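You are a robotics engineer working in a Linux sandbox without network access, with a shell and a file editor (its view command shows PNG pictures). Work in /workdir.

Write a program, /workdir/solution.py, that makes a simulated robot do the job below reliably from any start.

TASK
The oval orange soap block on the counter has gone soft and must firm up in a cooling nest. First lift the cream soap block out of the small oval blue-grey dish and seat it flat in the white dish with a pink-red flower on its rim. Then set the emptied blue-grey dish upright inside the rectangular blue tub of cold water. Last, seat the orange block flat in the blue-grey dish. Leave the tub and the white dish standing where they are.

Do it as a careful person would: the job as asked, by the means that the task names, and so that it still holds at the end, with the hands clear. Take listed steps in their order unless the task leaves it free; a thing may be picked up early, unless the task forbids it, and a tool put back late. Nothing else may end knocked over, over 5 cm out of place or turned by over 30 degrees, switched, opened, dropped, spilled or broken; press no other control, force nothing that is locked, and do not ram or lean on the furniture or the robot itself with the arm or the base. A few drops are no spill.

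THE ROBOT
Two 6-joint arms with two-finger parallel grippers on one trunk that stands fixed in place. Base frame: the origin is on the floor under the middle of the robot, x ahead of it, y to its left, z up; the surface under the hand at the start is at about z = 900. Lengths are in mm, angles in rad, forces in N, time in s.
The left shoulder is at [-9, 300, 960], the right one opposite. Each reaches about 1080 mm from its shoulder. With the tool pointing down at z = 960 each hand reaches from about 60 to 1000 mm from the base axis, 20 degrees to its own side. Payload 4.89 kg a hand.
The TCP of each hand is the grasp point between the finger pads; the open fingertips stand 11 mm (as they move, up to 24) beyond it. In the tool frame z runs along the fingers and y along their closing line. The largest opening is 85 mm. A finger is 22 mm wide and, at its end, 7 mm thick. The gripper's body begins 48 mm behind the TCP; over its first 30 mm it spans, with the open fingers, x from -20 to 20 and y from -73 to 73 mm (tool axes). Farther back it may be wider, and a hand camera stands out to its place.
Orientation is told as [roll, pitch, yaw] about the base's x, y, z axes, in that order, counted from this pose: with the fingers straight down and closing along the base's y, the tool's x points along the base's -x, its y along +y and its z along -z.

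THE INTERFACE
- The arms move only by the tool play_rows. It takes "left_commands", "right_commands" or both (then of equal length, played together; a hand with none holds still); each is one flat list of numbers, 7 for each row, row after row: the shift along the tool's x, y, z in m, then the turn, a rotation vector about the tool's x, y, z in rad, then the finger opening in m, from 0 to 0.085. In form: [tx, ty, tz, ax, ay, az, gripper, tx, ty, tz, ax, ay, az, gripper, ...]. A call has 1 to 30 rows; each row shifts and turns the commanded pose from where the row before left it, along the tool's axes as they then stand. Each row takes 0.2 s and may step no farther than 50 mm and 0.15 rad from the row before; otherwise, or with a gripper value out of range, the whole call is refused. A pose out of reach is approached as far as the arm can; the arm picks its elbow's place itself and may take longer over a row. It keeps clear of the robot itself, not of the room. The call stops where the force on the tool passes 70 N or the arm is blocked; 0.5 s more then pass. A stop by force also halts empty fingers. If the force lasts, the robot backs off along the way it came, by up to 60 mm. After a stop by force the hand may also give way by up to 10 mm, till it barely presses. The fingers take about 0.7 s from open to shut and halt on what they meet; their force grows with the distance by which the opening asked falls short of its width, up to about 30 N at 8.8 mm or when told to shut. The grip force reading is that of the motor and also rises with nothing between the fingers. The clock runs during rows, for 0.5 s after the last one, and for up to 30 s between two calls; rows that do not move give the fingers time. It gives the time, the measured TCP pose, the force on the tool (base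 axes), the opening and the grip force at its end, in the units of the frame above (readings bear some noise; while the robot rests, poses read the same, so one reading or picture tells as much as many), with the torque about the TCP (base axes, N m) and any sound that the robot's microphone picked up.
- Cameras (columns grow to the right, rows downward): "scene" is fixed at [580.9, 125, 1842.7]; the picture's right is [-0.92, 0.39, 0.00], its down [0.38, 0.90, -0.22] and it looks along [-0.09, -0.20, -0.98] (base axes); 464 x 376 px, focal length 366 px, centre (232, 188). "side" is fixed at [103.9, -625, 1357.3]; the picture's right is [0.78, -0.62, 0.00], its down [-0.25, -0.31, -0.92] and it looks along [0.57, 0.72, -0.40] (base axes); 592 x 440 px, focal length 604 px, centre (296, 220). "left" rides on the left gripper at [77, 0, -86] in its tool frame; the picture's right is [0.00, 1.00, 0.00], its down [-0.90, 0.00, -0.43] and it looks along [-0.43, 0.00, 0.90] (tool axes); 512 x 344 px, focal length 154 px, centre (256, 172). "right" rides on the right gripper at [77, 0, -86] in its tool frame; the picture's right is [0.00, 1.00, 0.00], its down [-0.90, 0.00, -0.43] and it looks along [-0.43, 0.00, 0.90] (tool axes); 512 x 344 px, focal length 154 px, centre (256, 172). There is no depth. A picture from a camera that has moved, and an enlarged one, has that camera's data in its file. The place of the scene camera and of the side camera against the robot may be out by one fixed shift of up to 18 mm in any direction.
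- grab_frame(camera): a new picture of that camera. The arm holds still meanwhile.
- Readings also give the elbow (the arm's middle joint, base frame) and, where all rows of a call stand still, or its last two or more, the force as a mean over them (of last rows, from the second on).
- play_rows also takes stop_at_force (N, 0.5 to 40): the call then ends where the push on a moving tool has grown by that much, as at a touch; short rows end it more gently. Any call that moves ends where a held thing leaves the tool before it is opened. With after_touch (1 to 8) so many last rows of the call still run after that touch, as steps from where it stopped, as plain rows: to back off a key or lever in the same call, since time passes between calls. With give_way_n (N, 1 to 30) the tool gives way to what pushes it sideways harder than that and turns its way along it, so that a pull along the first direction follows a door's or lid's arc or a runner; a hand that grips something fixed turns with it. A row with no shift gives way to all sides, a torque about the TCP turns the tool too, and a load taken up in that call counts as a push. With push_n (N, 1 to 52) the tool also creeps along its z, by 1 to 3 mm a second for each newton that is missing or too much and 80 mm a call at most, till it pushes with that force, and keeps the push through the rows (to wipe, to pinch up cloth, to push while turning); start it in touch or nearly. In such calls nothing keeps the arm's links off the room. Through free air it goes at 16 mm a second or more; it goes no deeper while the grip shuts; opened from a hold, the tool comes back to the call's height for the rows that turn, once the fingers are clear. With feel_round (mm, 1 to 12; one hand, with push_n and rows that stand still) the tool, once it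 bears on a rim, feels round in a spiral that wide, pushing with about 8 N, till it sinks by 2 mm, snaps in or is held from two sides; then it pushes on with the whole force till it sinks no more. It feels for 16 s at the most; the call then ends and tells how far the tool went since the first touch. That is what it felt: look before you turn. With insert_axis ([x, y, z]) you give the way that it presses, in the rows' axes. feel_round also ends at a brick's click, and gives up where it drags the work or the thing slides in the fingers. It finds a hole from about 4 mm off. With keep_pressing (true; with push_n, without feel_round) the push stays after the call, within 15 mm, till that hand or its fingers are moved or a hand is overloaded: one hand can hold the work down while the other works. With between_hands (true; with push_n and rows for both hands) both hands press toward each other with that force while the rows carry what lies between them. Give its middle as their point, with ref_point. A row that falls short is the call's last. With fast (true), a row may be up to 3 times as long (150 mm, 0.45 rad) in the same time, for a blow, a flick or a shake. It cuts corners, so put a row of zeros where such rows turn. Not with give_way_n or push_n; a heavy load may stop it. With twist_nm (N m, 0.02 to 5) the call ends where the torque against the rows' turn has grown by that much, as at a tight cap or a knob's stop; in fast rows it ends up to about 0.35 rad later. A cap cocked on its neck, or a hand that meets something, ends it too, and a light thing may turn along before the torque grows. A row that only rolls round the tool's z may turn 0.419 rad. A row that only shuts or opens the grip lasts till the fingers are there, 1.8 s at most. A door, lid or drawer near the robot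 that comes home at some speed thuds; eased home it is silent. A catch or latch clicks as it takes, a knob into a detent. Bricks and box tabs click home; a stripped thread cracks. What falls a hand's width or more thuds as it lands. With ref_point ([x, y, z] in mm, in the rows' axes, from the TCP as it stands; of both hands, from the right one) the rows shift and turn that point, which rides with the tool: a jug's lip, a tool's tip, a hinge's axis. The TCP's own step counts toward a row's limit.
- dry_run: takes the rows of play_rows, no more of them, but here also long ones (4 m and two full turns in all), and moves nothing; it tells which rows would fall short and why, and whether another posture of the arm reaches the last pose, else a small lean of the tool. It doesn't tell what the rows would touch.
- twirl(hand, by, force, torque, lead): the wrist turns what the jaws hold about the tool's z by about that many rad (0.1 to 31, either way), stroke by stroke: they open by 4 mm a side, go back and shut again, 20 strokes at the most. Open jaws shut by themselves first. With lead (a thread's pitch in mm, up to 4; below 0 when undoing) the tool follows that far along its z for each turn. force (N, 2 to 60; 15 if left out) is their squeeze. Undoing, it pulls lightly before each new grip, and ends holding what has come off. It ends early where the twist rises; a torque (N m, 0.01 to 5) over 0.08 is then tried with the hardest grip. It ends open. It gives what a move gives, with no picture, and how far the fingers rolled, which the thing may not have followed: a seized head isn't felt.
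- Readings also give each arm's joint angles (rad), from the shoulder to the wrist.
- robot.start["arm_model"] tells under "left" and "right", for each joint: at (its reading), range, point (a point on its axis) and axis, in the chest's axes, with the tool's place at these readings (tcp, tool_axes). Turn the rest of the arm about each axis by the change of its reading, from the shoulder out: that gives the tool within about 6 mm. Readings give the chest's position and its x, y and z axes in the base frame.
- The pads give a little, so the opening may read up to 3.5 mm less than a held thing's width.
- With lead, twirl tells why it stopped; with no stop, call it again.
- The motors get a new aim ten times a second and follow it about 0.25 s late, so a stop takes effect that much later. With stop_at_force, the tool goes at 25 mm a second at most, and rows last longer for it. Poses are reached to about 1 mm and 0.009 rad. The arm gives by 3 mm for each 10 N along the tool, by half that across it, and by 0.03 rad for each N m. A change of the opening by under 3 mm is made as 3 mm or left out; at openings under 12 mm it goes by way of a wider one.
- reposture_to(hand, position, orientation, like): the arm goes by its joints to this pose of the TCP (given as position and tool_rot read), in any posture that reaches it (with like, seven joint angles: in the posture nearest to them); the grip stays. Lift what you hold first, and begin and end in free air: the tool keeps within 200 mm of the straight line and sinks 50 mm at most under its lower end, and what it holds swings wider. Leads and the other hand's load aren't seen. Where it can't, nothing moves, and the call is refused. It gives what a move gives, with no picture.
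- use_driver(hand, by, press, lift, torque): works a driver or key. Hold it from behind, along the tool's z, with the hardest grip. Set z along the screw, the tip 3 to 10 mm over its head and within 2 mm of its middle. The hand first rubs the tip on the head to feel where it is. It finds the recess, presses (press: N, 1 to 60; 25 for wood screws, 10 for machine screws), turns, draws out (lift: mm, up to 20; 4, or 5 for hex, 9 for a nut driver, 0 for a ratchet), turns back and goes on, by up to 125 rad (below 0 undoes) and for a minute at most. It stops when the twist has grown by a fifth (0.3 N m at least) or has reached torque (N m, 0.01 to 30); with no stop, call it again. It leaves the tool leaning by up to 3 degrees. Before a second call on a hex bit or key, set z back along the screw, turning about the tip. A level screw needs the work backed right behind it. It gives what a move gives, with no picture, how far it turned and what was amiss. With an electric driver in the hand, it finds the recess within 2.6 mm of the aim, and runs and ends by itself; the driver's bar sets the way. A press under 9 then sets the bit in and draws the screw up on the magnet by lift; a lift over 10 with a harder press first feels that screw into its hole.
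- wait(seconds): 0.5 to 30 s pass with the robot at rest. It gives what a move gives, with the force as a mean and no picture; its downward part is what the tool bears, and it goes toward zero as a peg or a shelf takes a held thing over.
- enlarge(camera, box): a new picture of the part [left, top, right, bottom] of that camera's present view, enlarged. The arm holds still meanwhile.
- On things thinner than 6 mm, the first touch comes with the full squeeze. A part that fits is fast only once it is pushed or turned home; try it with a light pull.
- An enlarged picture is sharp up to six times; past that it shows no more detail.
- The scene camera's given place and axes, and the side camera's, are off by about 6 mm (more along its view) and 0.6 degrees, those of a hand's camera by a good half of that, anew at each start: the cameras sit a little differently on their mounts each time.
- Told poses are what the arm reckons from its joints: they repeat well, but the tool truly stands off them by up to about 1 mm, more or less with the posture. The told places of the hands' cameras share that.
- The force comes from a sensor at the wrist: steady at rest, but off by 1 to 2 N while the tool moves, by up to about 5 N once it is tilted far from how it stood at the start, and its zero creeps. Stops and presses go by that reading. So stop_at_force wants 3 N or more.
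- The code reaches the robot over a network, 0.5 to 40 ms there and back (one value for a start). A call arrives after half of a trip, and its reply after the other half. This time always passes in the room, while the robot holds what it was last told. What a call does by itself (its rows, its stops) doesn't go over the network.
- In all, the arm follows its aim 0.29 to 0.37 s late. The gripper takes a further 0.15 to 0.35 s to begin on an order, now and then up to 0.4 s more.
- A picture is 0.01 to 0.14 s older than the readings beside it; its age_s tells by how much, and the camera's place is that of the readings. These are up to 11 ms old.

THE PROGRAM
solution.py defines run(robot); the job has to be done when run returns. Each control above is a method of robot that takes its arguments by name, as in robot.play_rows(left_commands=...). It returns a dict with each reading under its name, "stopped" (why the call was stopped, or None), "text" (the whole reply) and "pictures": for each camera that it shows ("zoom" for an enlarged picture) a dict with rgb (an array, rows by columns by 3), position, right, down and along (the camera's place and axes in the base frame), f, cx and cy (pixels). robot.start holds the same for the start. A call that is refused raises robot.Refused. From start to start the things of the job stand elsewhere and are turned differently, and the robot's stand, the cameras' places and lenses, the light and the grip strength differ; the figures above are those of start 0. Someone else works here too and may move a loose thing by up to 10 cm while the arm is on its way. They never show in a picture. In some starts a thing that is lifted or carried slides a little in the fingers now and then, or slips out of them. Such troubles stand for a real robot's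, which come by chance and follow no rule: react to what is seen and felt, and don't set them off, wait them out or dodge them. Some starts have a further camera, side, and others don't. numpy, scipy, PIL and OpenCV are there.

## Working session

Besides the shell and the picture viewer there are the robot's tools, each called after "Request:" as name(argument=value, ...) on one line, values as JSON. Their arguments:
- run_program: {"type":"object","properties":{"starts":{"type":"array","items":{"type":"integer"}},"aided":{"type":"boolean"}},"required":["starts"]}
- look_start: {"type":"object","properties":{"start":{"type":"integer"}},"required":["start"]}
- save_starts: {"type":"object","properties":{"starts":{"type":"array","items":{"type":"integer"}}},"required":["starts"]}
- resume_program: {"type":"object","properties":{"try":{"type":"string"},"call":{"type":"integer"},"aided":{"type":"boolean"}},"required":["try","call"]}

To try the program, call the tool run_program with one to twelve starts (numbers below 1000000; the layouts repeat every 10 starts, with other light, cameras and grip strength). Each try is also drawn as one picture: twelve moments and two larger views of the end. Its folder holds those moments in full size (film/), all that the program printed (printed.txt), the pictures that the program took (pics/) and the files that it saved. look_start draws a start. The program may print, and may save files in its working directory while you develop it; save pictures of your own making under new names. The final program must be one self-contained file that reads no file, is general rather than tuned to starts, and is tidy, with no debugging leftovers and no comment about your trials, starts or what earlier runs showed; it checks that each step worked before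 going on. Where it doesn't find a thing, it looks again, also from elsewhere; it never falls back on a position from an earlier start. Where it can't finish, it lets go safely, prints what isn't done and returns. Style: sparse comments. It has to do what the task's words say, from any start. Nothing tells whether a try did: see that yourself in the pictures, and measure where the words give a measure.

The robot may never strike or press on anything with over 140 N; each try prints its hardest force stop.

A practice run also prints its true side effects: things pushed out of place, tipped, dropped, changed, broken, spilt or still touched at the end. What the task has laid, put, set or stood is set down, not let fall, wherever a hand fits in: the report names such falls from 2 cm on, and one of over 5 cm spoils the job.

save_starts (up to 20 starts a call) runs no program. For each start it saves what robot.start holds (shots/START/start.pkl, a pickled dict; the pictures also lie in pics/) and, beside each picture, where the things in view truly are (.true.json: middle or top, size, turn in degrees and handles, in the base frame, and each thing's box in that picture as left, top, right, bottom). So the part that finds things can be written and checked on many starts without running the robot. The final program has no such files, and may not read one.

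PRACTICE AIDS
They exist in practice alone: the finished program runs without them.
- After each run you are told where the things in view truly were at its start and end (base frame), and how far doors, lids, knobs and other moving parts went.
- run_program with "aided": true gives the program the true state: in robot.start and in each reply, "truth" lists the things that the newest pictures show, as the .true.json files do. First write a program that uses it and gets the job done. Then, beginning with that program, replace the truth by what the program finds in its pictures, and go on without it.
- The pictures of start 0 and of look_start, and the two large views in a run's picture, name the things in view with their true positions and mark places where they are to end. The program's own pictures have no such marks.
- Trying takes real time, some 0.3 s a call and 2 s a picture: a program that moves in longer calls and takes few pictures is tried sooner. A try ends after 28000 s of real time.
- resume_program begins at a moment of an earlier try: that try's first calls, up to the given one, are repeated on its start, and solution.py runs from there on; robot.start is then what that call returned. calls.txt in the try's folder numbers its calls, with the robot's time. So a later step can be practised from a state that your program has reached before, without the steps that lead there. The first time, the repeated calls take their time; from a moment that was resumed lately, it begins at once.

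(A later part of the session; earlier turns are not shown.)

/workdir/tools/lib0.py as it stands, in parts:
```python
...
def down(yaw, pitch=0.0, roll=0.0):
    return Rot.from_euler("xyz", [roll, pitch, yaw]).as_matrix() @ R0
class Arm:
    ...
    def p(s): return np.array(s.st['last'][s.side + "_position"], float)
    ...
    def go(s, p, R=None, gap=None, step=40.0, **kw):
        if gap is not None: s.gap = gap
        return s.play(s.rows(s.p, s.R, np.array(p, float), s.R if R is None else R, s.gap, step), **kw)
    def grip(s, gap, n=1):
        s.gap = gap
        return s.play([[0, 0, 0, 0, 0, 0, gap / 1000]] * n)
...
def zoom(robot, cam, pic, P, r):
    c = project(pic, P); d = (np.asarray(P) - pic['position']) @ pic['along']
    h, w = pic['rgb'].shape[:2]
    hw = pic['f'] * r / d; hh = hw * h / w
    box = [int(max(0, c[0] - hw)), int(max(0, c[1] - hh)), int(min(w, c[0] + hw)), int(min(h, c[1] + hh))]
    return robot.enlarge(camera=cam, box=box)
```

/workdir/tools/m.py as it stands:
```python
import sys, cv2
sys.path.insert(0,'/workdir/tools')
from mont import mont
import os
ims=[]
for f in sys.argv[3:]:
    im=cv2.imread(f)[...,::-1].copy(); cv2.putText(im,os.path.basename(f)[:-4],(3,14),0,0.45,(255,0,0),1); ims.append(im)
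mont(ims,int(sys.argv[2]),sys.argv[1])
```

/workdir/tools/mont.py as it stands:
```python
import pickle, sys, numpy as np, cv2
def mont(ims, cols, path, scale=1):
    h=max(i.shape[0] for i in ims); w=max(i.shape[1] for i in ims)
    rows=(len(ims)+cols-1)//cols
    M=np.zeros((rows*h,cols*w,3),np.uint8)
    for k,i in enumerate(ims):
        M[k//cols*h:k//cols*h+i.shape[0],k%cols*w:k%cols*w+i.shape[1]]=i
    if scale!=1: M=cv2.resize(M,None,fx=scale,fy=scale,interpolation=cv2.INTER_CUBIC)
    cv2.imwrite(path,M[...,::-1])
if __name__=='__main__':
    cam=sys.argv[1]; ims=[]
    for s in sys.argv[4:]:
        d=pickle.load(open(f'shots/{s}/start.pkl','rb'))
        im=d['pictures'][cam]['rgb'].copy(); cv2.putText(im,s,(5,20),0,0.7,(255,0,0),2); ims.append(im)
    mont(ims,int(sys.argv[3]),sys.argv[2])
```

```bash
cd /workdir; cut -c1-260 runs/003_start0/printed.txt | head -40; ls runs/003_start0/pics | grep zoom.png | tr '\n' ' '
```

```text
STOP stopped in row 16 (left hand): the force on the tool changed by as much as was asked; the commanded pose now lies on the row's line, as far along as the tool got
gap 85 85.1 [550.2, 119.9, 910.7] [-0.1, -0.4, -0.1]
STOP stopped in row 11 (left hand): the force on the tool changed by as much as was asked; the commanded pose now lies on the row's line, as far along as the tool got
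gap 60 60.4 [550.4, 119.8, 918.8] [0.0, 0.0, 0.8]
STOP stopped in row 10 (left hand): the force on the tool changed by as much as was asked; the commanded pose now lies on the row's line, as far along as the tool got
gap 48 48.5 [550.3, 119.9, 921.1] [0.0, -0.2, 0.3]
STOP stopped in row 9 (left hand): the force on the tool changed by as much as was asked; the commanded pose now lies on the row's line, as far along as the tool got
gap 40 40.5 [550.2, 119.7, 922.3] [0.2, -0.3, 0.3]
STOP stopped in row 8 (left hand): the force on the tool changed by as much as was asked; the commanded pose now lies on the row's line, as far along as the tool got
gap 20 20.3 [549.9, 120.0, 923.9] [-0.1, 0.1, 0.1]
STOP stopped in row 8 (left hand): the force on the tool changed by as much as was asked; the commanded pose now lies on the row's line, as far along as the tool got
gap 5 4.8 [549.9, 119.8, 924.2] [0.3, 0.1, 0.6]
above 48.0 [581.2, 20.3, 1030.1] [0.002, 0.0, -0.031] F [-0.1, 0.1, -0.1] [-0.04, 0.01, -0.02] gap 49.6 0.0 | {'centre': [580.0, 20.0, 929.0], 'yaw': 178.0, 'tilt': 0, 'foot_top_z': [916.0, 942.0]}
STOP stopped in row 7 (left hand): the force on the tool changed by as much as was asked; the commanded pose now lies on the row's line, as far along as the tool got
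down 51.6 [579.6, 19.5, 943.7] [-0.006, 0.003, -0.04] F [0.3, -0.3, 1.0] [0.04, 0.05, -0.01] gap 49.6 0.0 | {'centre': [580.0, 20.0, 929.0], 'yaw': 178.0, 'tilt': 0, 'foot_top_z': [916.0, 942.0]}
grip36 53.4 [579.5, 19.5, 944.1] [-0.007, -0.002, -0.04] F [0.2, -0.5, 0.6] [0.1, 0.04, -0.02] gap 39.5 16.4 | {'centre': [580.0, 19.0, 929.0], 'yaw': 178.0, 'tilt': 0, 'foot_top_z': [916.0, 942.0]}
lift 55.0 [580.1, 19.1, 989.9] [-0.007, -0.002, -0.04] F [0.2, 0.0, -0.9] [0.01, 0.03, -0.02] gap 39.5 16.3 | {'centre': [581.0, 19.0, 975.0], 'yaw': 178.0, 'tilt': 0, 'foot_top_z': [962.0, 988.0]}
over 57.6 [630.9, 224.6, 990.2] [0.005, -0.004, 0.316] F [0.6, -0.6, -0.7] [0.08, 0.08, 0.0] gap 39.5 17.5 | {'centre': [631.0, 225.0, 974.0], 'yaw': -162.0, 'tilt': 3, 'foot_top_z': [960.0, 988.0]}
STOP stopped in row 8 (left hand): the force on the tool changed by as much as was asked; the commanded pose now lies on the row's line, as far along as the tool got
set 61.4 [630.7, 223.5, 935.5] [-0.002, 0.005, 0.314] F [-0.1, -0.1, 1.1] [0.01, -0.06, 0.0] gap 39.5 17.0 | {'centre': [631.0, 224.0, 920.0], 'yaw': -162.0, 'tilt': 3, 'foot_top_z': [906.0, 934.0]}
free 64.3 [630.5, 223.8, 1030.1] [-0.002, 0.005, 0.314] F [0.4, -0.1, -0.2] [-0.01, 0.07, -0.01] gap 49.6 0.1 | {'centre': [631.0, 224.0, 919.0], 'yaw': -162.0, 'tilt': 0, 'foot_top_z': [906.0, 932.0]}
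above dish 67.9 [524.1, 20.0, 1029.3] [0.176, 0.002, -1.575] F [-0.4, 0.2, -0.2] [-0.05, -0.03, -0.01] gap 17.7 0.0 | {'centre': [580.0, 20.0, 914.0], 'yaw': 90.0, 'tilt': 0, 'foot_top_z': [900.0, 929.0]}
down 71.2 [523.6, 19.3, 941.8] [0.168, 0.0, -1.574] F [-0.6, 0.0, 0.2] [0.0, -0.07, 0.01] gap 17.7 0.1 | {'centre': [660.0, 80.0, 914.0], 'yaw': 89.0, 'tilt': 0, 'foot_top_z': [900.0, 929.0]}
pinch 73.1 [523.6, 19.3, 941.8] [0.168, 0.0, -1.574] F [-0.2, 0.1, 0.3] [-0.01, -0.02, 0.01] gap 0.0 23.9 | {'centre': [660.0, 80.0, 914.0], 'yaw': 89.0, 'tilt': 0, 'foot_top_z': [900.0, 929.0]}
lift 75.5 [523.5, 20.7, 1012.6] [0.168, 0.0, -1.574] F [0.4, 0.0, -0.5] [-0.01, 0.05, -0.03] gap 0.0 24.4 | {'centre': [660.0, 80.0, 914.0], 'yaw': 89.0, 'tilt': 0, 'foot_top_z': [900.0, 929.0]}
over tub 81.0 [639.1, -213.4, 1012.5] [0.17, 0.005, -1.62] F [-0.6, 0.1, -0.3] [-0.03, -0.09, -0.01] gap 0.0 24.2 | {'centre': [660.0, 80.0, 914.0], 'yaw': 89.0, 'tilt': 0, 'foot_top_z': [900.0, 929.0]}
in tub 84.0 [638.6, -213.4, 958.6] [0.175, -0.007, -1.62] F [0.0, 0.0, 0.0] [0.01, 0.01, 0.01] gap 0.0 25.0 | {'centre': [660.0, 80.0, 914.0], 'yaw': 89.0, 'tilt': 0, 'foot_top_z': [900.0, 929.0]}
set 86.6 [638.8, -213.5, 941.5] [0.169, 0.005, -1.628] F [-0.2, -0.2, 0.4] [0.03, 0.0, 0.01] gap 0.0 24.0 | {'centre': [660.0, 80.0, 914.0], 'yaw': 89.0, 'tilt': 0, 'foot_top_z': [900.0, 929.0]}
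open 88.4 [638.9, -213.5, 941.5] [0.169, 0.005, -1.628] F [0.1, -0.2, 0.5] [0.03, 0.02, 0.01] gap 16.0 0.1 | {'centre': [660.0, 80.0, 914.0], 'yaw': 89.0, 'tilt': 0, 'foot_top_z': [900.0, 929.0]}
away 92.9 [499.2, 249.6, 1149.7] [-0.003, 0.0, 0.003] F [0.1, -0.2, 0.2] [0.05, 0.02, -0.01] gap 16.0 0.1 | {'centre': [660.0, 80.0, 914.0], 'yaw': 89.0, 'tilt': 0, 'foot_top_z': [900.0, 929.0]}
above 95.3 [618.0, -327.4, 1029.9] [-0.002, 0.0, 0.065] F [0.3, -0.4, 0.4] [0.06, 0.03, 0.01] gap 55.3 0.1 | {'centre': [618.0, -327.0, 915.0], 'yaw': 4.0, 'tilt': 0, 'foot_top_z': [900.0, 930.0]}
grip42 100.3 [617.7, -327.1, 925.7] [0.004, 0.007, 0.073] F [0.3, -0.2, 1.0] [0.05, 0.02, 0.02] gap 42.4 0.0 | {'centre': [618.0, -327.0, 915.0], 'yaw': 4.0, 'tilt': 0, 'foot_top_z': [900.0, 930.0]}
grip38 101.9 [617.7, -327.1, 925.7] [0.004, 0.007, 0.073] F [0.3, -0.2, 1.1] [0.04, 0.03, 0.02] gap 38.8 1.2 | {'centre': [618.0, -327.0, 915.0], 'yaw': 4.0, 'tilt': 0, 'foot_top_z': [900.0, 930.0]}
grip35 103.5 [617.7, -327.1, 925.9] [0.004, 0.007, 0.073] F [0.6, -0.1, 0.8] [0.03, 0.05, 0.02] gap 38.0 17.0 | {'centre': [618.0, -327.0, 915.0], 'yaw': 4.0, 'tilt': 0, 'foot_top_z': [900.0, 930.0]}
grip30 105.4 [617.7, -327.1, 925.9] [0.004, 0.007, 0.073] F [0.3, 0.1, 1.4] [-0.01, 0.02, 0.02] gap 38.0 22.9 | {'centre': [618.0, -327.0, 915.0], 'yaw': 4.0, 'tilt': 0, 'foot_top_z': [900.0, 930.0]}
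grip0 107.3 [617.7, -327.1, 926.0] [0.004, 0.007, 0.073] F [0.4, -0.2, 1.1] [0.04, 0.06, 0.02] gap 38.0 29.0 | {'centre': [618.0, -327.0, 915.0], 'yaw': 4.0, 'tilt': 0, 'foot_top_z': [900.0, 930.0]}
lift 109.1 [617.8, -326.7, 1000.2] [0.004, 0.007, 0.073] F [-0.1, 0.3, 0.0] [-0.03, -0.02, 0.0] gap 38.0 29.6 | {'centre': [618.0, -326.0, 989.0], 'yaw': 4.0, 'tilt': 1, 'foot_top_z': [974.0, 1004.0]}
over 113.3 [661.3, 80.0, 1000.8] [0.009, 0.0, -0.019] F [0.0, 0.4, -0.5] [-0.05, -0.01, 0.01] gap 38.0 28.6 | {'centre': [661.0, 80.0, 989.0], 'yaw': -1.0, 'tilt': 1, 'foot_top_z': [974.0, 1005.0]}
STOP stopped in row 9 (right hand): the force on the tool changed by as much as was asked; the commanded pose now lies on the row's line, as far along as the tool got
set 117.4 [659.6, 79.2, 942.7] [-0.005, -0.004, -0.02] F [-0.2, 0.1, 1.2] [0.01, -0.03, 0.02] gap 38.0 29.0 | {'centre': [660.0, 79.0, 931.0], 'yaw': -1.0, 'tilt': 1, 'foot_top_z': [916.0, 947.0]}
041_zoom.png 045_zoom.png 049_zoom.png 052_zoom.png 055_zoom.png 060_zoom.png 065_zoom.png 068_zoom.png 073_zoom.png 076_zoom.png 079_zoom.png 084_zoom.png 088_zoom.png 091_zoom.png 094_zoom.png 099_zoom.png 103_zoom.png 109_zoom.png 112_zoom.png 115_zoom.png 118_zoom.png 122_zoom.png 125_zoom.png 129_zoom.png 133_zoom.png 138_zoom.png 140_zoom.png 
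```

```bash
cd /workdir; P=runs/003_start0/pics; python3 tools/m.py out/a.png 3 $P/045_zoom.png $P/052_zoom.png $P/073_zoom.png $P/088_zoom.png $P/109_zoom.png $P/133_zoom.png;  python3 tools/m.py out/b.png 3 $P/040_left.png $P/044_left.png $P/051_left.png $P/054_left.png $P/067_left.png $P/072_left.png 
```

```text
(no output)
```

View /workdir/out/a.png

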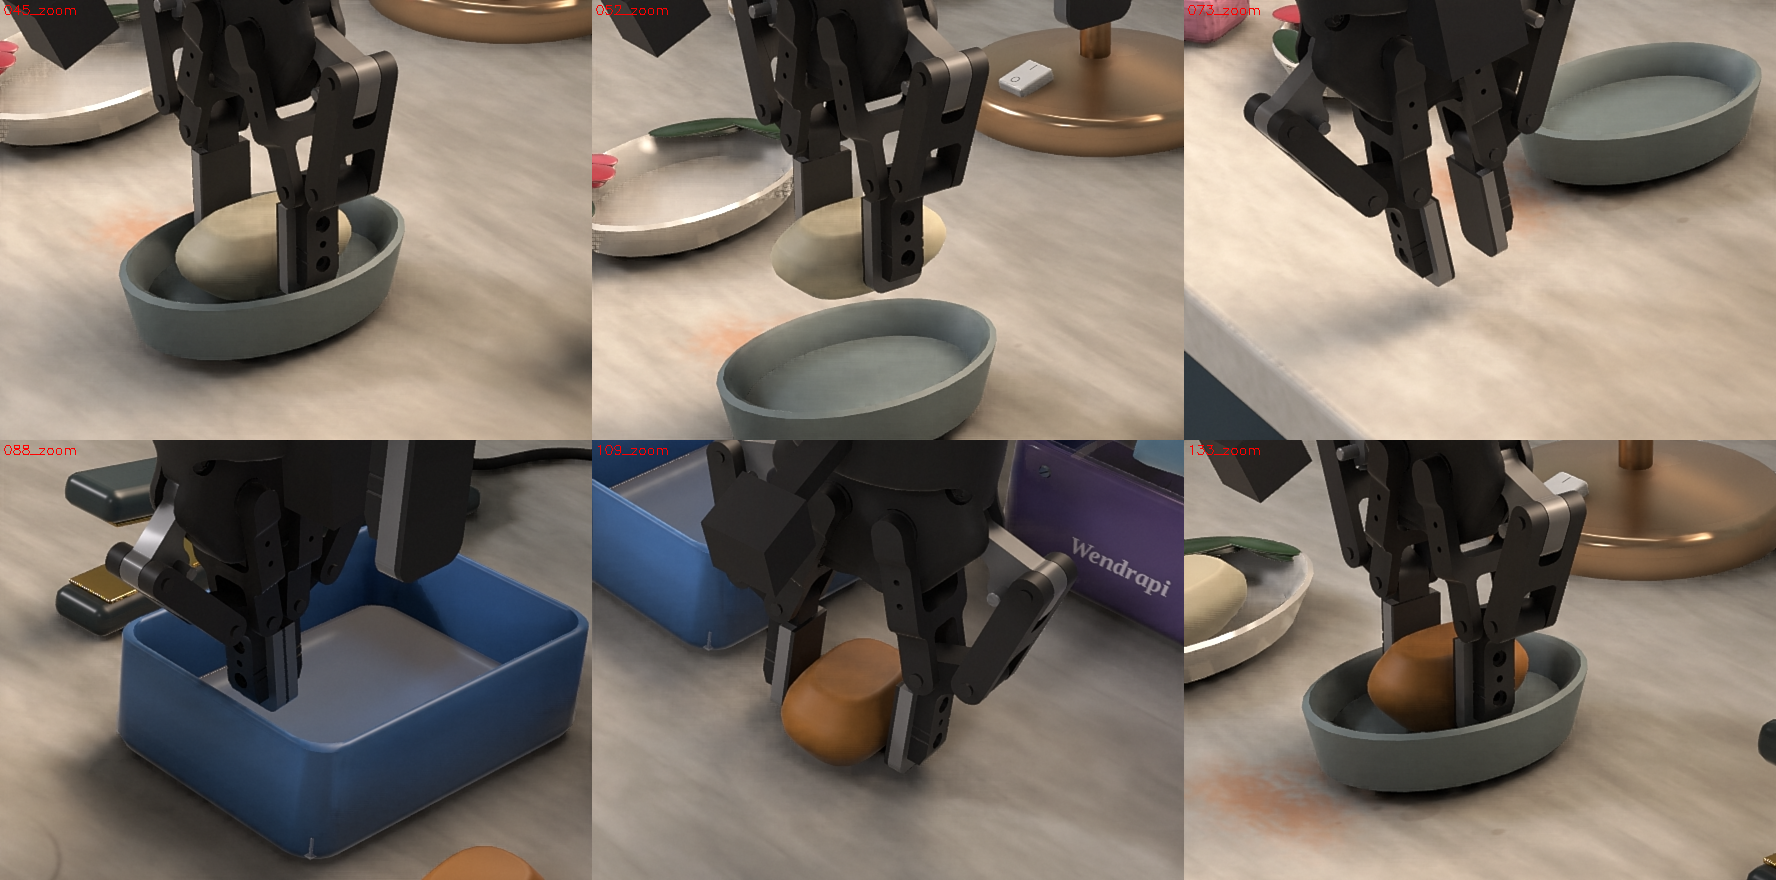

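View /workdir/out/b.png

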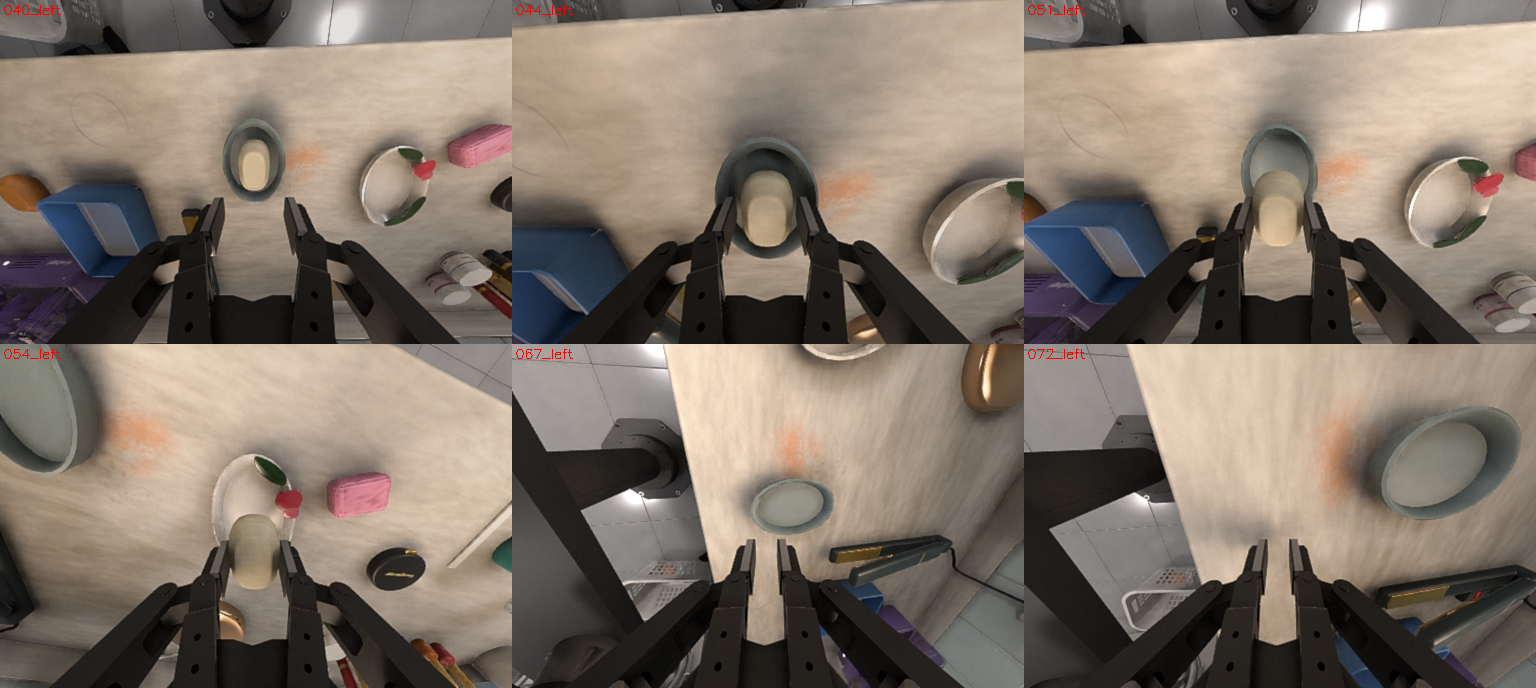

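```bash
cd /workdir; cp tools/lib0.py solution.py; cat >> solution.py <<'E'
def wrap(a, per=np.pi):
    return (a + per / 2) % per - per / 2
def run(robot):
    st = {'last': robot.start}
    T = {}
    def upd(r):
        for t in r.get('truth', []): T[t['name']] = t
    upd(robot.start)
    L, Rr = Arm(robot, 'left', st), Arm(robot, 'right', st)
    pos = lambda n: np.array(T[n].get('centre', T[n].get('top')), float)
    yaw = lambda n: np.radians(T[n]['yaw'])
    def show(tag, arm, n, side=True):
        f = robot.grab_frame(camera=arm.side); upd(f)
        s = robot.start['pictures']['side']
        if side: upd(zoom(robot, 'side', s, arm.p, 110))
        r = st['last']; k = arm.side
        print(tag, r['time_s'], r[k + '_position'], r[k + '_tool_rot'], 'F', r[k + '_force'], r[k + '_moment'], 'gap', r[k + '_finger_gap'], r[k + '_grasp_force'], '|', [T[n].get(a) for a in ('centre', 'yaw', 'tilt', 'foot_top_z')])
    Rr.go([450, -450, 1150])
    P = pos('milk soap bar'); a = wrap(yaw('milk soap bar'))
    L.go([P[0], P[1], 1030], down(a), gap=46)
    L.go([P[0], P[1], 975], down(a)); show('above', L, 'milk soap bar', False); L.go([P[0], P[1], 938], down(a), step=5, stop_at_force=5)
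    show('down', L, 'milk soap bar')
    L.grip(0, 2); show('grip', L, 'milk soap bar', False)
    L.go([P[0], P[1], 990], step=15); show('lift', L, 'milk soap bar', False)
    Q = pos('flower dish'); a = wrap(yaw('flower dish') + np.pi / 2)
    L.go([Q[0], Q[1], 990], down(a), step=25); show('over', L, 'milk soap bar', False)
    L.go([Q[0], Q[1], 945], down(a), step=15); L.go([Q[0], Q[1], 925], step=2, stop_at_force=3.5); show('set', L, 'milk soap bar', False)
    L.grip(50, 2); L.go([Q[0], Q[1], 1030]); show('free', L, 'milk soap bar', False)
    def pinch_R(u, lean):
        R = down(np.arctan2(u[1], u[0]) + np.pi / 2)
        return Rot.from_rotvec(np.cross([0, 0, 1.0], u) * lean).as_matrix() @ R
    for lean in (0.0, 0.2, 0.35, 0.12):
        for k in range(3):
            P = pos('soap dish'); a = wrap(yaw('soap dish') + np.pi / 2)
            uu = -np.array([np.cos(a), np.sin(a), 0]); R = pinch_R(uu, lean)
            tip = P * [1, 1, 0] + uu * (54 - 8 * lean) + [0, 0, 918.5]
            tcp = tip - R[:, 2] * 24
            L.go(tcp - R[:, 2] * 40, R, gap=20); show('near', L, 'soap dish', False)
            if np.linalg.norm(pos('soap dish') - P) < 3: break
        L.go(tcp, R, step=4, stop_at_force=5); show('down %.2f' % lean, L, 'soap dish', False)
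        L.grip(0, 3); show('pinch', L, 'soap dish', False)
        L.go(tcp + [0, 0, 60], R, step=10); show('lift', L, 'soap dish')
        st['last'] = robot.wait(seconds=3); show('waited', L, 'soap dish', False)
        if lean == 0.12: break
        L.go(tcp + [0, 0, 20], R, step=10); L.go(tcp - [0, 0, 3], R, step=2, stop_at_force=4); show('back', L, 'soap dish', False)
        L.grip(20, 3); L.go(L.p - R[:, 2] * 40); show('left', L, 'soap dish', False)
    Q = pos('tablet tub'); b = a + wrap(yaw('tablet tub') - a)
    uu = -np.array([np.cos(b), np.sin(b), 0]); R = pinch_R(uu, lean)
    tip = Q * [1, 1, 0] + uu * (53 - 4) + [0, 0, 922.5]; tcp = tip - R[:, 2] * 24
    L.go([*tcp[:2], L.p[2] + 10], R, step=20); show('over tub', L, 'soap dish')
    L.go(tcp + [0, 0, 20], R, step=8, stop_at_force=5); show('in tub', L, 'soap dish', False)
    L.go(tcp - [0, 0, 5], R, step=2, stop_at_force=3.5); show('set', L, 'soap dish')
    L.grip(14, 3); show('open', L, 'soap dish')
    L.go(L.p - R[:, 2] * 60); L.go([500, 250, 1150], down(0)); show('away', L, 'soap dish', False)
    P = pos('honey soap bar'); a = wrap(yaw('honey soap bar'))
    Rr.go([P[0], P[1], 1030], down(a), gap=55); show('above', Rr, 'honey soap bar', False)
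    Rr.go([P[0], P[1], 960], down(a)); Rr.go([P[0], P[1], 926.5], down(a), step=5, stop_at_force=5)
    Rr.grip(34, 2); show('grip', Rr, 'honey soap bar', False)
    Rr.go([P[0], P[1], 1000], step=15); show('lift', Rr, 'honey soap bar', False)
    Q = pos('soap dish'); a = wrap(yaw('soap dish') + np.pi / 2)
    Rr.go([Q[0], Q[1], 1000], down(a), step=25); show('over', Rr, 'honey soap bar', False)
    Rr.go([Q[0], Q[1], 962], down(a), step=15); Rr.go([Q[0], Q[1], 940], step=2, stop_at_force=3.5); show('set', Rr, 'honey soap bar')
    Rr.grip(45, 2); Rr.go([Q[0], Q[1], 1030]); show('free', Rr, 'honey soap bar')
    zoom(robot, 'right', robot.grab_frame(camera='right')['pictures']['right'], Q, 150)
E
```

```text
(no output)
```

Request:
run_program(starts=[0], aided=true)

```text
start 0: the program ran to its end; ended at 118 s after 115 calls; force stops 0; side effects: straightener was pushed out of place; something was spilt; picture: runs/004_start0/film.png
truly, at the start (base frame, mm): milk soap bar middle [580.0, 20.0, 929.0], turned 178.0 degrees; flower dish top [631.0, 224.0, 906.0], turned 108.0 degrees; soap dish middle [580.0, 20.0, 914.0], turned 90.0 degrees; tablet tub top [691.0, -216.0, 904.0], turned 177.0 degrees; honey soap bar middle [618.0, -327.0, 915.0], turned 4.0 degrees; grey dish top [580.0, 20.0, 916.0], turned 90.0 degrees; laundry tablet tub middle [691.0, -216.0, 925.0], turned 177.0 degrees; clothes peg jaw middle [517.0, -448.0, 905.0], turned to -0.0 degrees (shut 0.0, open 11.0); clothes peg middle [522.0, -452.0, 905.0], turned -130.0 degrees; heated roller middle [802.0, -329.0, 973.0], turned -90.0 degrees; heated roller middle [679.0, -460.0, 929.0], turned -90.0 degrees; straightener top arm middle [773.0, -90.0, 945.0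], turned to 9.0 degrees (shut 0.0, open 9.0); heated roller middle [802.0, -383.0, 973.0], turned -90.0 degrees; roller heater lid middle [828.0, -410.0, 1007.0], turned to -0.0 degrees (shut 0.0, open 100.0); heated roller middle [802.0, -437.0, 973.0], turned -90.0 degrees; clothes peg middle [552.0, -549.0, 905.0], turned -70.0 degrees
truly, at the end (base frame, mm): milk soap bar middle [631.0, 225.0, 919.0], turned -163.0 degrees; flower dish top [631.0, 224.0, 906.0], turned 108.0 degrees; soap dish middle [666.0, -231.0, 927.0], turned 98.0 degrees; tablet tub top [684.0, -231.0, 913.0], turned -174.0 degrees; honey soap bar middle [618.0, -327.0, 915.0], turned 3.0 degrees; grey dish top [666.0, -232.0, 929.0], turned 98.0 degrees; laundry tablet tub middle [684.0, -234.0, 933.0], turned -174.0 degrees; heated roller middle [802.0, -329.0, 973.0], turned -90.0 degrees; straightener top arm middle [822.0, -126.0, 945.0], turned to 9.0 degrees (shut 0.0, open 9.0); heated roller middle [802.0, -383.0, 973.0], turned -90.0 degrees; heated roller middle [856.0, -329.0, 973.0], turned -90.0 degrees; roller heater lid middle [828.0, -410.0, 1007.0], turned to -0.0 degrees (shut 0.0, open 100.0); heated roller middle [679.0, -460.0, 929.0], turned -90.0 degrees; heated roller middle [856.0, -383.0, 973.0], turned -90.0 degrees; heated roller middle [802.0, -437.0, 973.0], turned -90.0 degrees; make-up sponge middle [569.0, 320.0, 914.0]
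truly, parts that move: clothes peg jaw turns from 0 (shut) to 11 (open) degrees: -0 at the start, -0 to -0 on the way, -0 at the end; straightener top arm turns from 0 (shut) to 9 (open) degrees: 9 at the start, 9 to 9 on the way, 9 at the end; roller heater lid turns from 0 (shut) to 100 (open) degrees: -0 at the start, -0 to -0 on the way, -0 at the end; clothes peg jaw turns from 0 (shut) to 11 (open) degrees: -0 at the start, -0 to -0 on the way, -0 at the end; clothes peg jaw turns from 0 (shut) to 11 (open) degrees: -0 at the start, -0 to -0 on the way, -0 at the end; roller heater switch turns from -7 (shut) to 7 (open) degrees: -7 at the start, -7 to -7 on the way, -7 at the end; make-up mirror switch turns from -7 (shut) to 7 (open) degrees: -7 at the start, -7 to -7 on the way, -7 at the end; face powder compact lid turns from 0 (shut) to 150 (open) degrees: -0 at the start, -0 to -0 on the way, -0 at the end
] gap 5.5 28.7 | [[573.0, 23.0, 968.0], 88.0, 6, [947.0, 989.0]]
over tub 92.3 [639.3, -213.1, 1011.2] [0.113, -0.002, -1.618] F [-0.3, 0.2, -1.1] [-0.02, 0.04, -0.01] gap 5.5 27.8 | [[693.0, -215.0, 977.0], 88.0, 7, [956.0, 998.0]]
STOP stopped in row 4 (left hand): the force on the tool changed by as much as was asked; the commanded pose now lies on the row's line, as far along as the tool got
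in tub 94.1 [639.5, -213.3, 997.9] [0.122, -0.002, -1.618] F [0.1, 0.2, -0.5] [-0.03, 0.04, -0.02] gap 5.5 28.7 | [[694.0, -215.0, 965.0], 88.0, 5, [945.0, 985.0]]
STOP stopped in row 4 (left hand): the force on the tool changed by as much as was asked; the commanded pose now lies on the row's line, as far along as the tool got
set 95.4 [639.3, -213.4, 997.6] [0.122, -0.002, -1.618] F [-0.1, 0.1, -0.8] [0.0, 0.0, -0.01] gap 5.5 27.7 | [[694.0, -215.0, 965.0], 88.0, 5, [945.0, 985.0]]
open 97.2 [639.3, -213.4, 997.8] [0.122, -0.002, -1.627] F [0.2, 0.4, 0.0] [-0.07, 0.04, -0.02] gap 14.1 0.0 | [[680.0, -216.0, 938.0], 46.0, 49, [879.0, 998.0]]
away 101.9 [499.2, 249.2, 1151.6] [-0.005, 0.002, 0.005] F [0.5, 0.3, 0.5] [-0.05, 0.08, -0.01] gap 14.1 0.0 | [[671.0, -236.0, 918.0], 93.0, 0, [904.0, 933.0]]
above 103.9 [617.6, -328.0, 1030.2] [0.004, 0.003, 0.047] F [-0.3, 0.0, 0.1] [0.01, -0.05, 0.02] gap 55.3 0.0 | [[618.0, -328.0, 915.0], 3.0, 0, [900.0, 930.0]]
STOP stopped in row 5 (right hand): the force on the tool changed by as much as was asked; the commanded pose now lies on the row's line, as far along as the tool got
grip 108.3 [617.9, -329.2, 950.5] [-0.014, 0.002, 0.053] F [-0.1, -0.9, 3.3] [0.0, 0.06, 0.01] gap 35.9 0.1 | [[618.0, -327.0, 916.0], 3.0, 4, [899.0, 932.0]]
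lift 109.9 [618.4, -328.4, 999.0] [-0.014, 0.003, 0.053] F [-0.8, 0.9, 0.3] [-0.12, -0.11, 0.01] gap 34.4 0.1 | [[618.0, -327.0, 915.0], 3.0, 0, [900.0, 930.0]]
over 111.7 [665.3, -234.6, 1000.5] [0.005, -0.004, 0.124] F [0.3, 0.0, 0.7] [0.0, 0.01, 0.02] gap 34.4 0.1 | [[618.0, -327.0, 915.0], 3.0, 0, [900.0, 930.0]]
STOP stopped in row 7 (right hand): the force on the tool changed by as much as was asked; the commanded pose now lies on the row's line, as far along as the tool got
set 114.9 [666.3, -234.9, 955.9] [-0.002, 0.0, 0.122] F [0.8, 0.0, 0.9] [-0.02, 0.07, 0.03] gap 34.4 0.0 | [[618.0, -327.0, 915.0], 3.0, 0, [900.0, 930.0]]
free 117.6 [666.3, -234.9, 1029.7] [-0.002, -0.001, 0.122] F [0.2, -0.3, 0.2] [0.05, 0.03, 0.0] gap 45.6 0.1 | [[618.0, -327.0, 915.0], 3.0, 0, [900.0, 930.0]]
```

```bash
cd /workdir; D=$(ls -d runs/* | tail -1); sed 's/: the force on the tool changed.*//' $D/printed.txt | cut -c1-200; ls $D/pics | grep zoom.png | tr '\n' ' '
```

```text
above 5.5 [579.9, 20.3, 975.5] [-0.002, -0.005, -0.033] F [-0.1, 0.1, 0.4] [-0.02, -0.02, -0.01] gap 46.4 0.1 | [[580.0, 20.0, 929.0], 178.0, 0, [916.0, 942.0]]
STOP stopped in row 8 (left hand)
down 8.1 [580.1, 19.8, 941.4] [0.0, 0.0, -0.04] F [-0.2, 0.1, 0.5] [-0.01, 0.0, -0.03] gap 46.0 0.0 | [[580.0, 20.0, 929.0], 178.0, 0, [916.0, 942.0]]
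grip 10.3 [580.2, 19.7, 941.6] [0.002, 0.0, -0.038] F [0.1, -0.5, 0.4] [0.04, 0.0, -0.01] gap 39.1 26.9 | [[580.0, 20.0, 929.0], 178.0, 0, [916.0, 942.0]]
lift 11.8 [580.2, 20.7, 989.6] [0.002, 0.0, -0.038] F [0.2, -0.2, -1.4] [0.03, 0.04, -0.02] gap 39.1 27.2 | [[580.0, 21.0, 977.0], 178.0, 0, [964.0, 990.0]]
over 14.4 [630.8, 223.9, 989.5] [0.0, -0.004, 0.314] F [0.0, -0.1, -0.8] [0.02, -0.01, -0.02] gap 39.5 27.4 | [[631.0, 224.0, 975.0], -162.0, 8, [959.0, 990.0]]
STOP stopped in row 9 (left hand)
set 18.0 [631.8, 223.5, 935.2] [-0.003, 0.004, 0.314] F [0.3, 0.1, 0.7] [0.01, 0.0, 0.0] gap 39.5 27.7 | [[631.0, 224.0, 921.0], -162.0, 8, [905.0, 937.0]]
free 20.7 [630.5, 224.2, 1029.8] [-0.003, 0.004, 0.314] F [-0.2, -0.4, 0.0] [0.06, -0.02, -0.02] gap 50.4 0.0 | [[631.0, 225.0, 919.0], -163.0, 0, [906.0, 932.0]]
near 24.2 [526.1, 20.1, 982.9] [-0.003, 0.004, -1.573] F [-0.2, 0.6, -0.2] [-0.1, -0.02, -0.02] gap 20.3 0.2 | [[580.0, 20.0, 914.0], 90.0, 0, [900.0, 929.0]]
down 0.00 27.2 [526.5, 19.7, 942.1] [0.004, 0.0, -1.573] F [-0.3, 0.2, -0.3] [-0.04, -0.04, 0.01] gap 20.3 0.2 | [[580.0, 20.0, 914.0], 90.0, 0, [900.0, 929.0]]
pinch 28.9 [526.5, 19.7, 942.6] [0.011, 0.0, -1.571] F [0.4, -0.1, 1.7] [0.04, -0.17, 0.02] gap 7.2 30.1 | [[579.0, 20.0, 915.0], 90.0, 0, [900.0, 929.0]]
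lift 30.9 [525.7, 20.0, 1002.4] [-0.012, -0.002, -1.571] F [0.3, -0.4, -1.3] [0.07, 0.1, -0.01] gap 5.1 28.4 | [[575.0, 20.0, 962.0], 90.0, 14, [935.0, 989.0]]
waited 34.5 [525.6, 20.0, 1002.1] [-0.014, -0.002, -1.571] F [0.0, -0.4, -1.4] [0.06, 0.06, -0.01] gap 5.1 28.3 | [[574.0, 20.0, 962.0], 90.0, 14, [934.0, 989.0]]
STOP stopped in row 4 (left hand)
back 37.5 [526.6, 19.8, 960.3] [0.009, 0.0, -1.571] F [-0.2, 0.0, -0.5] [0.0, -0.03, -0.03] gap 5.5 27.8 | [[577.0, 20.0, 922.0], 90.0, 12, [897.0, 948.0]]
left 40.1 [526.6, 20.1, 1000.0] [0.009, 0.0, -1.571] F [-0.5, -0.1, -0.5] [0.03, -0.05, -0.02] gap 19.9 0.0 | [[578.0, 21.0, 914.0], 88.0, 0, [900.0, 929.0]]
near 41.3 [513.1, 23.0, 981.4] [0.19, -0.004, -1.606] F [-0.2, -0.2, 0.1] [0.04, -0.02, 0.0] gap 19.9 0.0 | [[578.0, 21.0, 914.0], 88.0, 0, [900.0, 929.0]]
down 0.20 44.3 [521.0, 23.4, 943.3] [0.203, 0.002, -1.606] F [-0.6, 0.3, 0.1] [-0.04, -0.07, 0.01] gap 19.9 0.1 | [[578.0, 21.0, 914.0], 88.0, 0, [900.0, 929.0]]
pinch 46.2 [520.7, 22.5, 943.5] [0.203, 0.002, -1.604] F [-1.0, 0.1, 0.1] [0.04, -0.14, 0.04] gap 5.5 28.2 | [[577.0, 21.0, 914.0], 88.0, 0, [900.0, 929.0]]
STOP stopped in row 5 (left hand): the held thing left the tool; the commanded pose is now the measured one
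lift 47.8 [520.8, 23.4, 990.0] [0.203, 0.002, -1.606] F [-0.4, 0.2, -0.2] [-0.04, -0.05, -0.02] gap 0.0 24.5 | [[579.0, 22.0, 914.0], 88.0, 0, [900.0, 929.0]]
waited 51.4 [520.8, 23.5, 990.2] [0.203, 0.002, -1.606] F [-0.5, -0.2, -0.5] [0.02, -0.08, -0.02] gap 0.0 24.5 | [[579.0, 22.0, 914.0], 88.0, 0, [900.0, 929.0]]
STOP stopped in row 8 (left hand)
back 54.9 [520.4, 23.1, 951.8] [0.201, 0.002, -1.606] F [-0.3, -0.1, 0.9] [0.03, 0.0, 0.0] gap 0.0 24.3 | [[579.0, 22.0, 914.0], 88.0, 0, [900.0, 929.0]]
left 57.8 [512.2, 23.1, 990.8] [0.203, 0.002, -1.606] F [0.2, 0.1, -0.1] [0.0, 0.02, -0.01] gap 19.9 0.1 | [[572.0, 22.0, 914.0], 88.0, 0, [900.0, 929.0]]
near 59.1 [499.4, 24.8, 978.8] [0.345, -0.004, -1.604] F [-0.3, 0.2, 0.4] [-0.02, -0.02, 0.0] gap 19.9 0.0 | [[572.0, 22.0, 914.0], 88.0, 0, [900.0, 929.0]]
down 0.35 62.1 [512.9, 23.7, 941.5] [0.351, 0.002, -1.606] F [-1.0, 0.3, -0.1] [-0.04, -0.13, -0.03] gap 19.9 0.1 | [[572.0, 22.0, 914.0], 88.0, 0, [900.0, 929.0]]
pinch 63.8 [512.9, 23.8, 941.1] [0.349, 0.002, -1.606] F [-1.0, -0.2, -0.1] [0.03, -0.08, 0.01] gap 5.5 28.4 | [[573.0, 22.0, 917.0], 88.0, 4, [899.0, 936.0]]
lift 65.8 [512.9, 25.0, 1001.6] [0.349, 0.002, -1.606] F [-0.8, -0.1, -1.5] [0.01, -0.05, -0.03] gap 5.5 27.8 | [[573.0, 23.0, 978.0], 88.0, 4, [959.0, 996.0]]
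waited 69.4 [512.9, 25.0, 1001.5] [0.349, 0.002, -1.606] F [-0.8, 0.5, -1.2] [-0.07, -0.03, -0.06] gap 5.5 28.5 | [[573.0, 23.0, 978.0], 88.0, 4, [959.0, 996.0]]
STOP stopped in row 12 (left hand)
back 74.4 [512.7, 24.9, 940.8] [0.353, -0.002, -1.606] F [-0.7, -0.2, 0.6] [0.02, -0.03, -0.01] gap 5.5 28.6 | [[573.0, 23.0, 918.0], 88.0, 5, [898.0, 937.0]]
left 77.1 [499.4, 24.9, 978.2] [0.351, -0.002, -1.606] F [-0.2, 0.4, -0.2] [-0.05, -0.01, -0.04] gap 19.9 0.1 | [[574.0, 23.0, 914.0], 88.0, 0, [900.0, 929.0]]
near 78.3 [513.8, 25.1, 982.2] [0.119, 0.0, -1.607] F [-0.3, -0.3, 0.0] [0.02, -0.04, -0.01] gap 19.9 0.0 | [[574.0, 23.0, 914.0], 88.0, 0, [900.0, 929.0]]
down 0.12 81.3 [518.1, 25.2, 942.5] [0.119, 0.0, -1.606] F [-0.3, -0.4, 0.2] [0.05, -0.04, 0.01] gap 19.9 0.0 | [[574.0, 23.0, 914.0], 88.0, 0, [900.0, 929.0]]
pinch 83.2 [517.9, 25.1, 943.2] [0.126, 0.0, -1.606] F [0.1, -0.2, 1.7] [0.02, -0.24, -0.01] gap 6.5 29.0 | [[573.0, 23.0, 915.0], 88.0, 0, [900.0, 929.0]]
lift 85.2 [518.9, 25.0, 1002.2] [0.117, 0.0, -1.606] F [-0.1, 0.1, -1.3] [0.0, 0.06, -0.01] gap 5.5 28.1 | [[573.0, 23.0, 968.0], 88.0, 6, [947.0, 989.0]]
waited 88.8 [519.1, 24.9, 1002.1] [0.117, 0.0, -1.606] F [0.0, 0.2, -1.2] [-0.03, 0.07, -0.01] gap 5.5 28.7 | [[573.0, 23.0, 968.0], 88.0, 6, [947.0, 989.0]]
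over tub 92.3 [639.3, -213.1, 1011.2] [0.113, -0.002, -1.618] F [-0.3, 0.2, -1.1] [-0.02, 0.04, -0.01] gap 5.5 27.8 | [[693.0, -215.0, 977.0], 88.0, 7, [956.0, 998.0]]
STOP stopped in row 4 (left hand)
in tub 94.1 [639.5, -213.3, 997.9] [0.122, -0.002, -1.618] F [0.1, 0.2, -0.5] [-0.03, 0.04, -0.02] gap 5.5 28.7 | [[694.0, -215.0, 965.0], 88.0, 5, [945.0, 985.0]]
STOP stopped in row 4 (left hand)
set 95.4 [639.3, -213.4, 997.6] [0.122, -0.002, -1.618] F [-0.1, 0.1, -0.8] [0.0, 0.0, -0.01] gap 5.5 27.7 | [[694.0, -215.0, 965.0], 88.0, 5, [945.0, 985.0]]
open 97.2 [639.3, -213.4, 997.8] [0.122, -0.002, -1.627] F [0.2, 0.4, 0.0] [-0.07, 0.04, -0.02] gap 14.1 0.0 | [[680.0, -216.0, 938.0], 46.0, 49, [879.0, 998.0]]
away 101.9 [499.2, 249.2, 1151.6] [-0.005, 0.002, 0.005] F [0.5, 0.3, 0.5] [-0.05, 0.08, -0.01] gap 14.1 0.0 | [[671.0, -236.0, 918.0], 93.0, 0, [904.0, 933.0]]
above 103.9 [617.6, -328.0, 1030.2] [0.004, 0.003, 0.047] F [-0.3, 0.0, 0.1] [0.01, -0.05, 0.02] gap 55.3 0.0 | [[618.0, -328.0, 915.0], 3.0, 0, [900.0, 930.0]]
STOP stopped in row 5 (right hand)
grip 108.3 [617.9, -329.2, 950.5] [-0.014, 0.002, 0.053] F [-0.1, -0.9, 3.3] [0.0, 0.06, 0.01] gap 35.9 0.1 | [[618.0, -327.0, 916.0], 3.0, 4, [899.0, 932.0]]
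lift 109.9 [618.4, -328.4, 999.0] [-0.014, 0.003, 0.053] F [-0.8, 0.9, 0.3] [-0.12, -0.11, 0.01] gap 34.4 0.1 | [[618.0, -327.0, 915.0], 3.0, 0, [900.0, 930.0]]
over 111.7 [665.3, -234.6, 1000.5] [0.005, -0.004, 0.124] F [0.3, 0.0, 0.7] [0.0, 0.01, 0.02] gap 34.4 0.1 | [[618.0, -327.0, 915.0], 3.0, 0, [900.0, 930.0]]
STOP stopped in row 7 (right hand)
set 114.9 [666.3, -234.9, 955.9] [-0.002, 0.0, 0.122] F [0.8, 0.0, 0.9] [-0.02, 0.07, 0.03] gap 34.4 0.0 | [[618.0, -327.0, 915.0], 3.0, 0, [900.0, 930.0]]
free 117.6 [666.3, -234.9, 1029.7] [-0.002, -0.001, 0.122] F [0.2, -0.3, 0.2] [0.05, 0.03, 0.0] gap 45.6 0.1 | [[618.0, -327.0, 915.0], 3.0, 0, [900.0, 930.0]]
008_zoom.png 033_zoom.png 053_zoom.png 072_zoom.png 092_zoom.png 098_zoom.png 104_zoom.png 107_zoom.png 127_zoom.png 131_zoom.png 133_zoom.png 
```

```bash
cd /workdir; P=runs/004_start0/pics; python3 tools/m.py out/a.png 3 $P/033_zoom.png $P/072_zoom.png $P/092_zoom.png $P/098_zoom.png $P/104_zoom.png $P/107_zoom.png; ls $P | grep 'left.png' | tr '\n' ' '
```

```text
000_left.png 005_left.png 007_left.png 010_left.png 013_left.png 015_left.png 019_left.png 022_left.png 025_left.png 027_left.png 029_left.png 032_left.png 035_left.png 039_left.png 042_left.png 045_left.png 047_left.png 049_left.png 052_left.png 055_left.png 059_left.png 062_left.png 064_left.png 067_left.png 069_left.png 071_left.png 075_left.png 079_left.png 082_left.png 084_left.png 087_left.png 089_left.png 091_left.png 095_left.png 097_left.png 101_left.png 103_left.png 106_left.png 111_left.png 
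```

View /workdir/out/a.png

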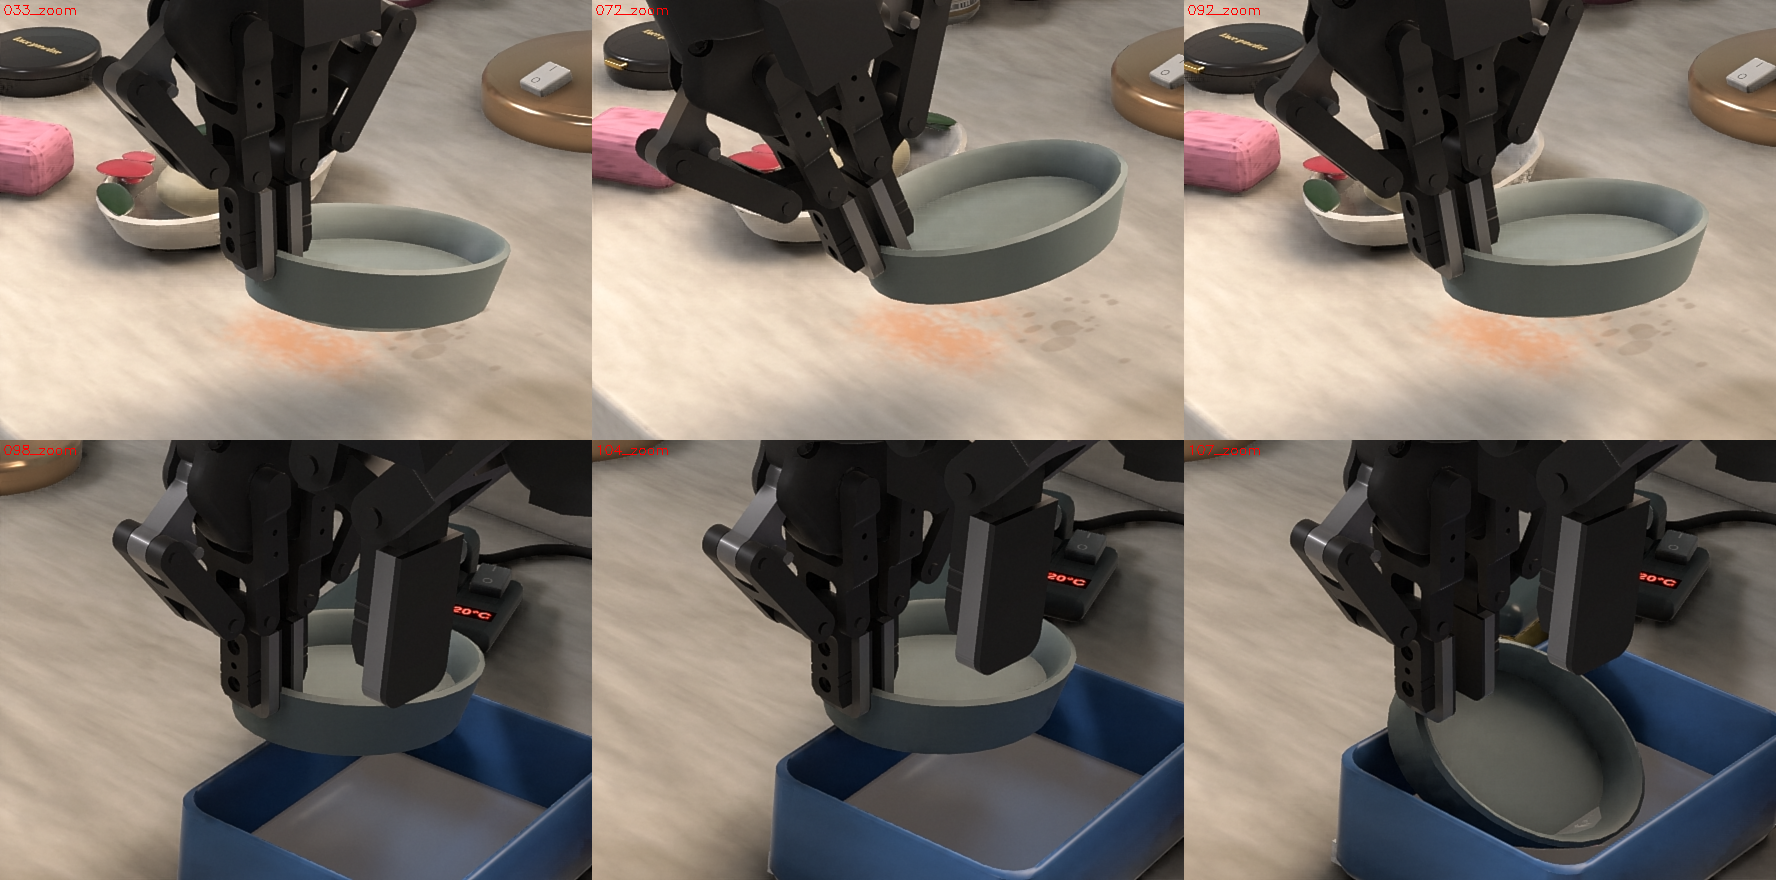

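```bash
cd /workdir; P=runs/004_start0/pics; python3 tools/m.py out/a.png 3 $P/049_left.png $P/052_left.png $P/091_left.png $P/095_left.png $P/097_left.png $P/111_left.png; ls runs/004_start0/film
```

```text
00_0s.png
01_12s.png
02_18s.png
03_31s.png
04_41s.png
05_55s.png
06_62s.png
07_74s.png
08_89s.png
09_102s.png
10_108s.png
11_118s.png
```

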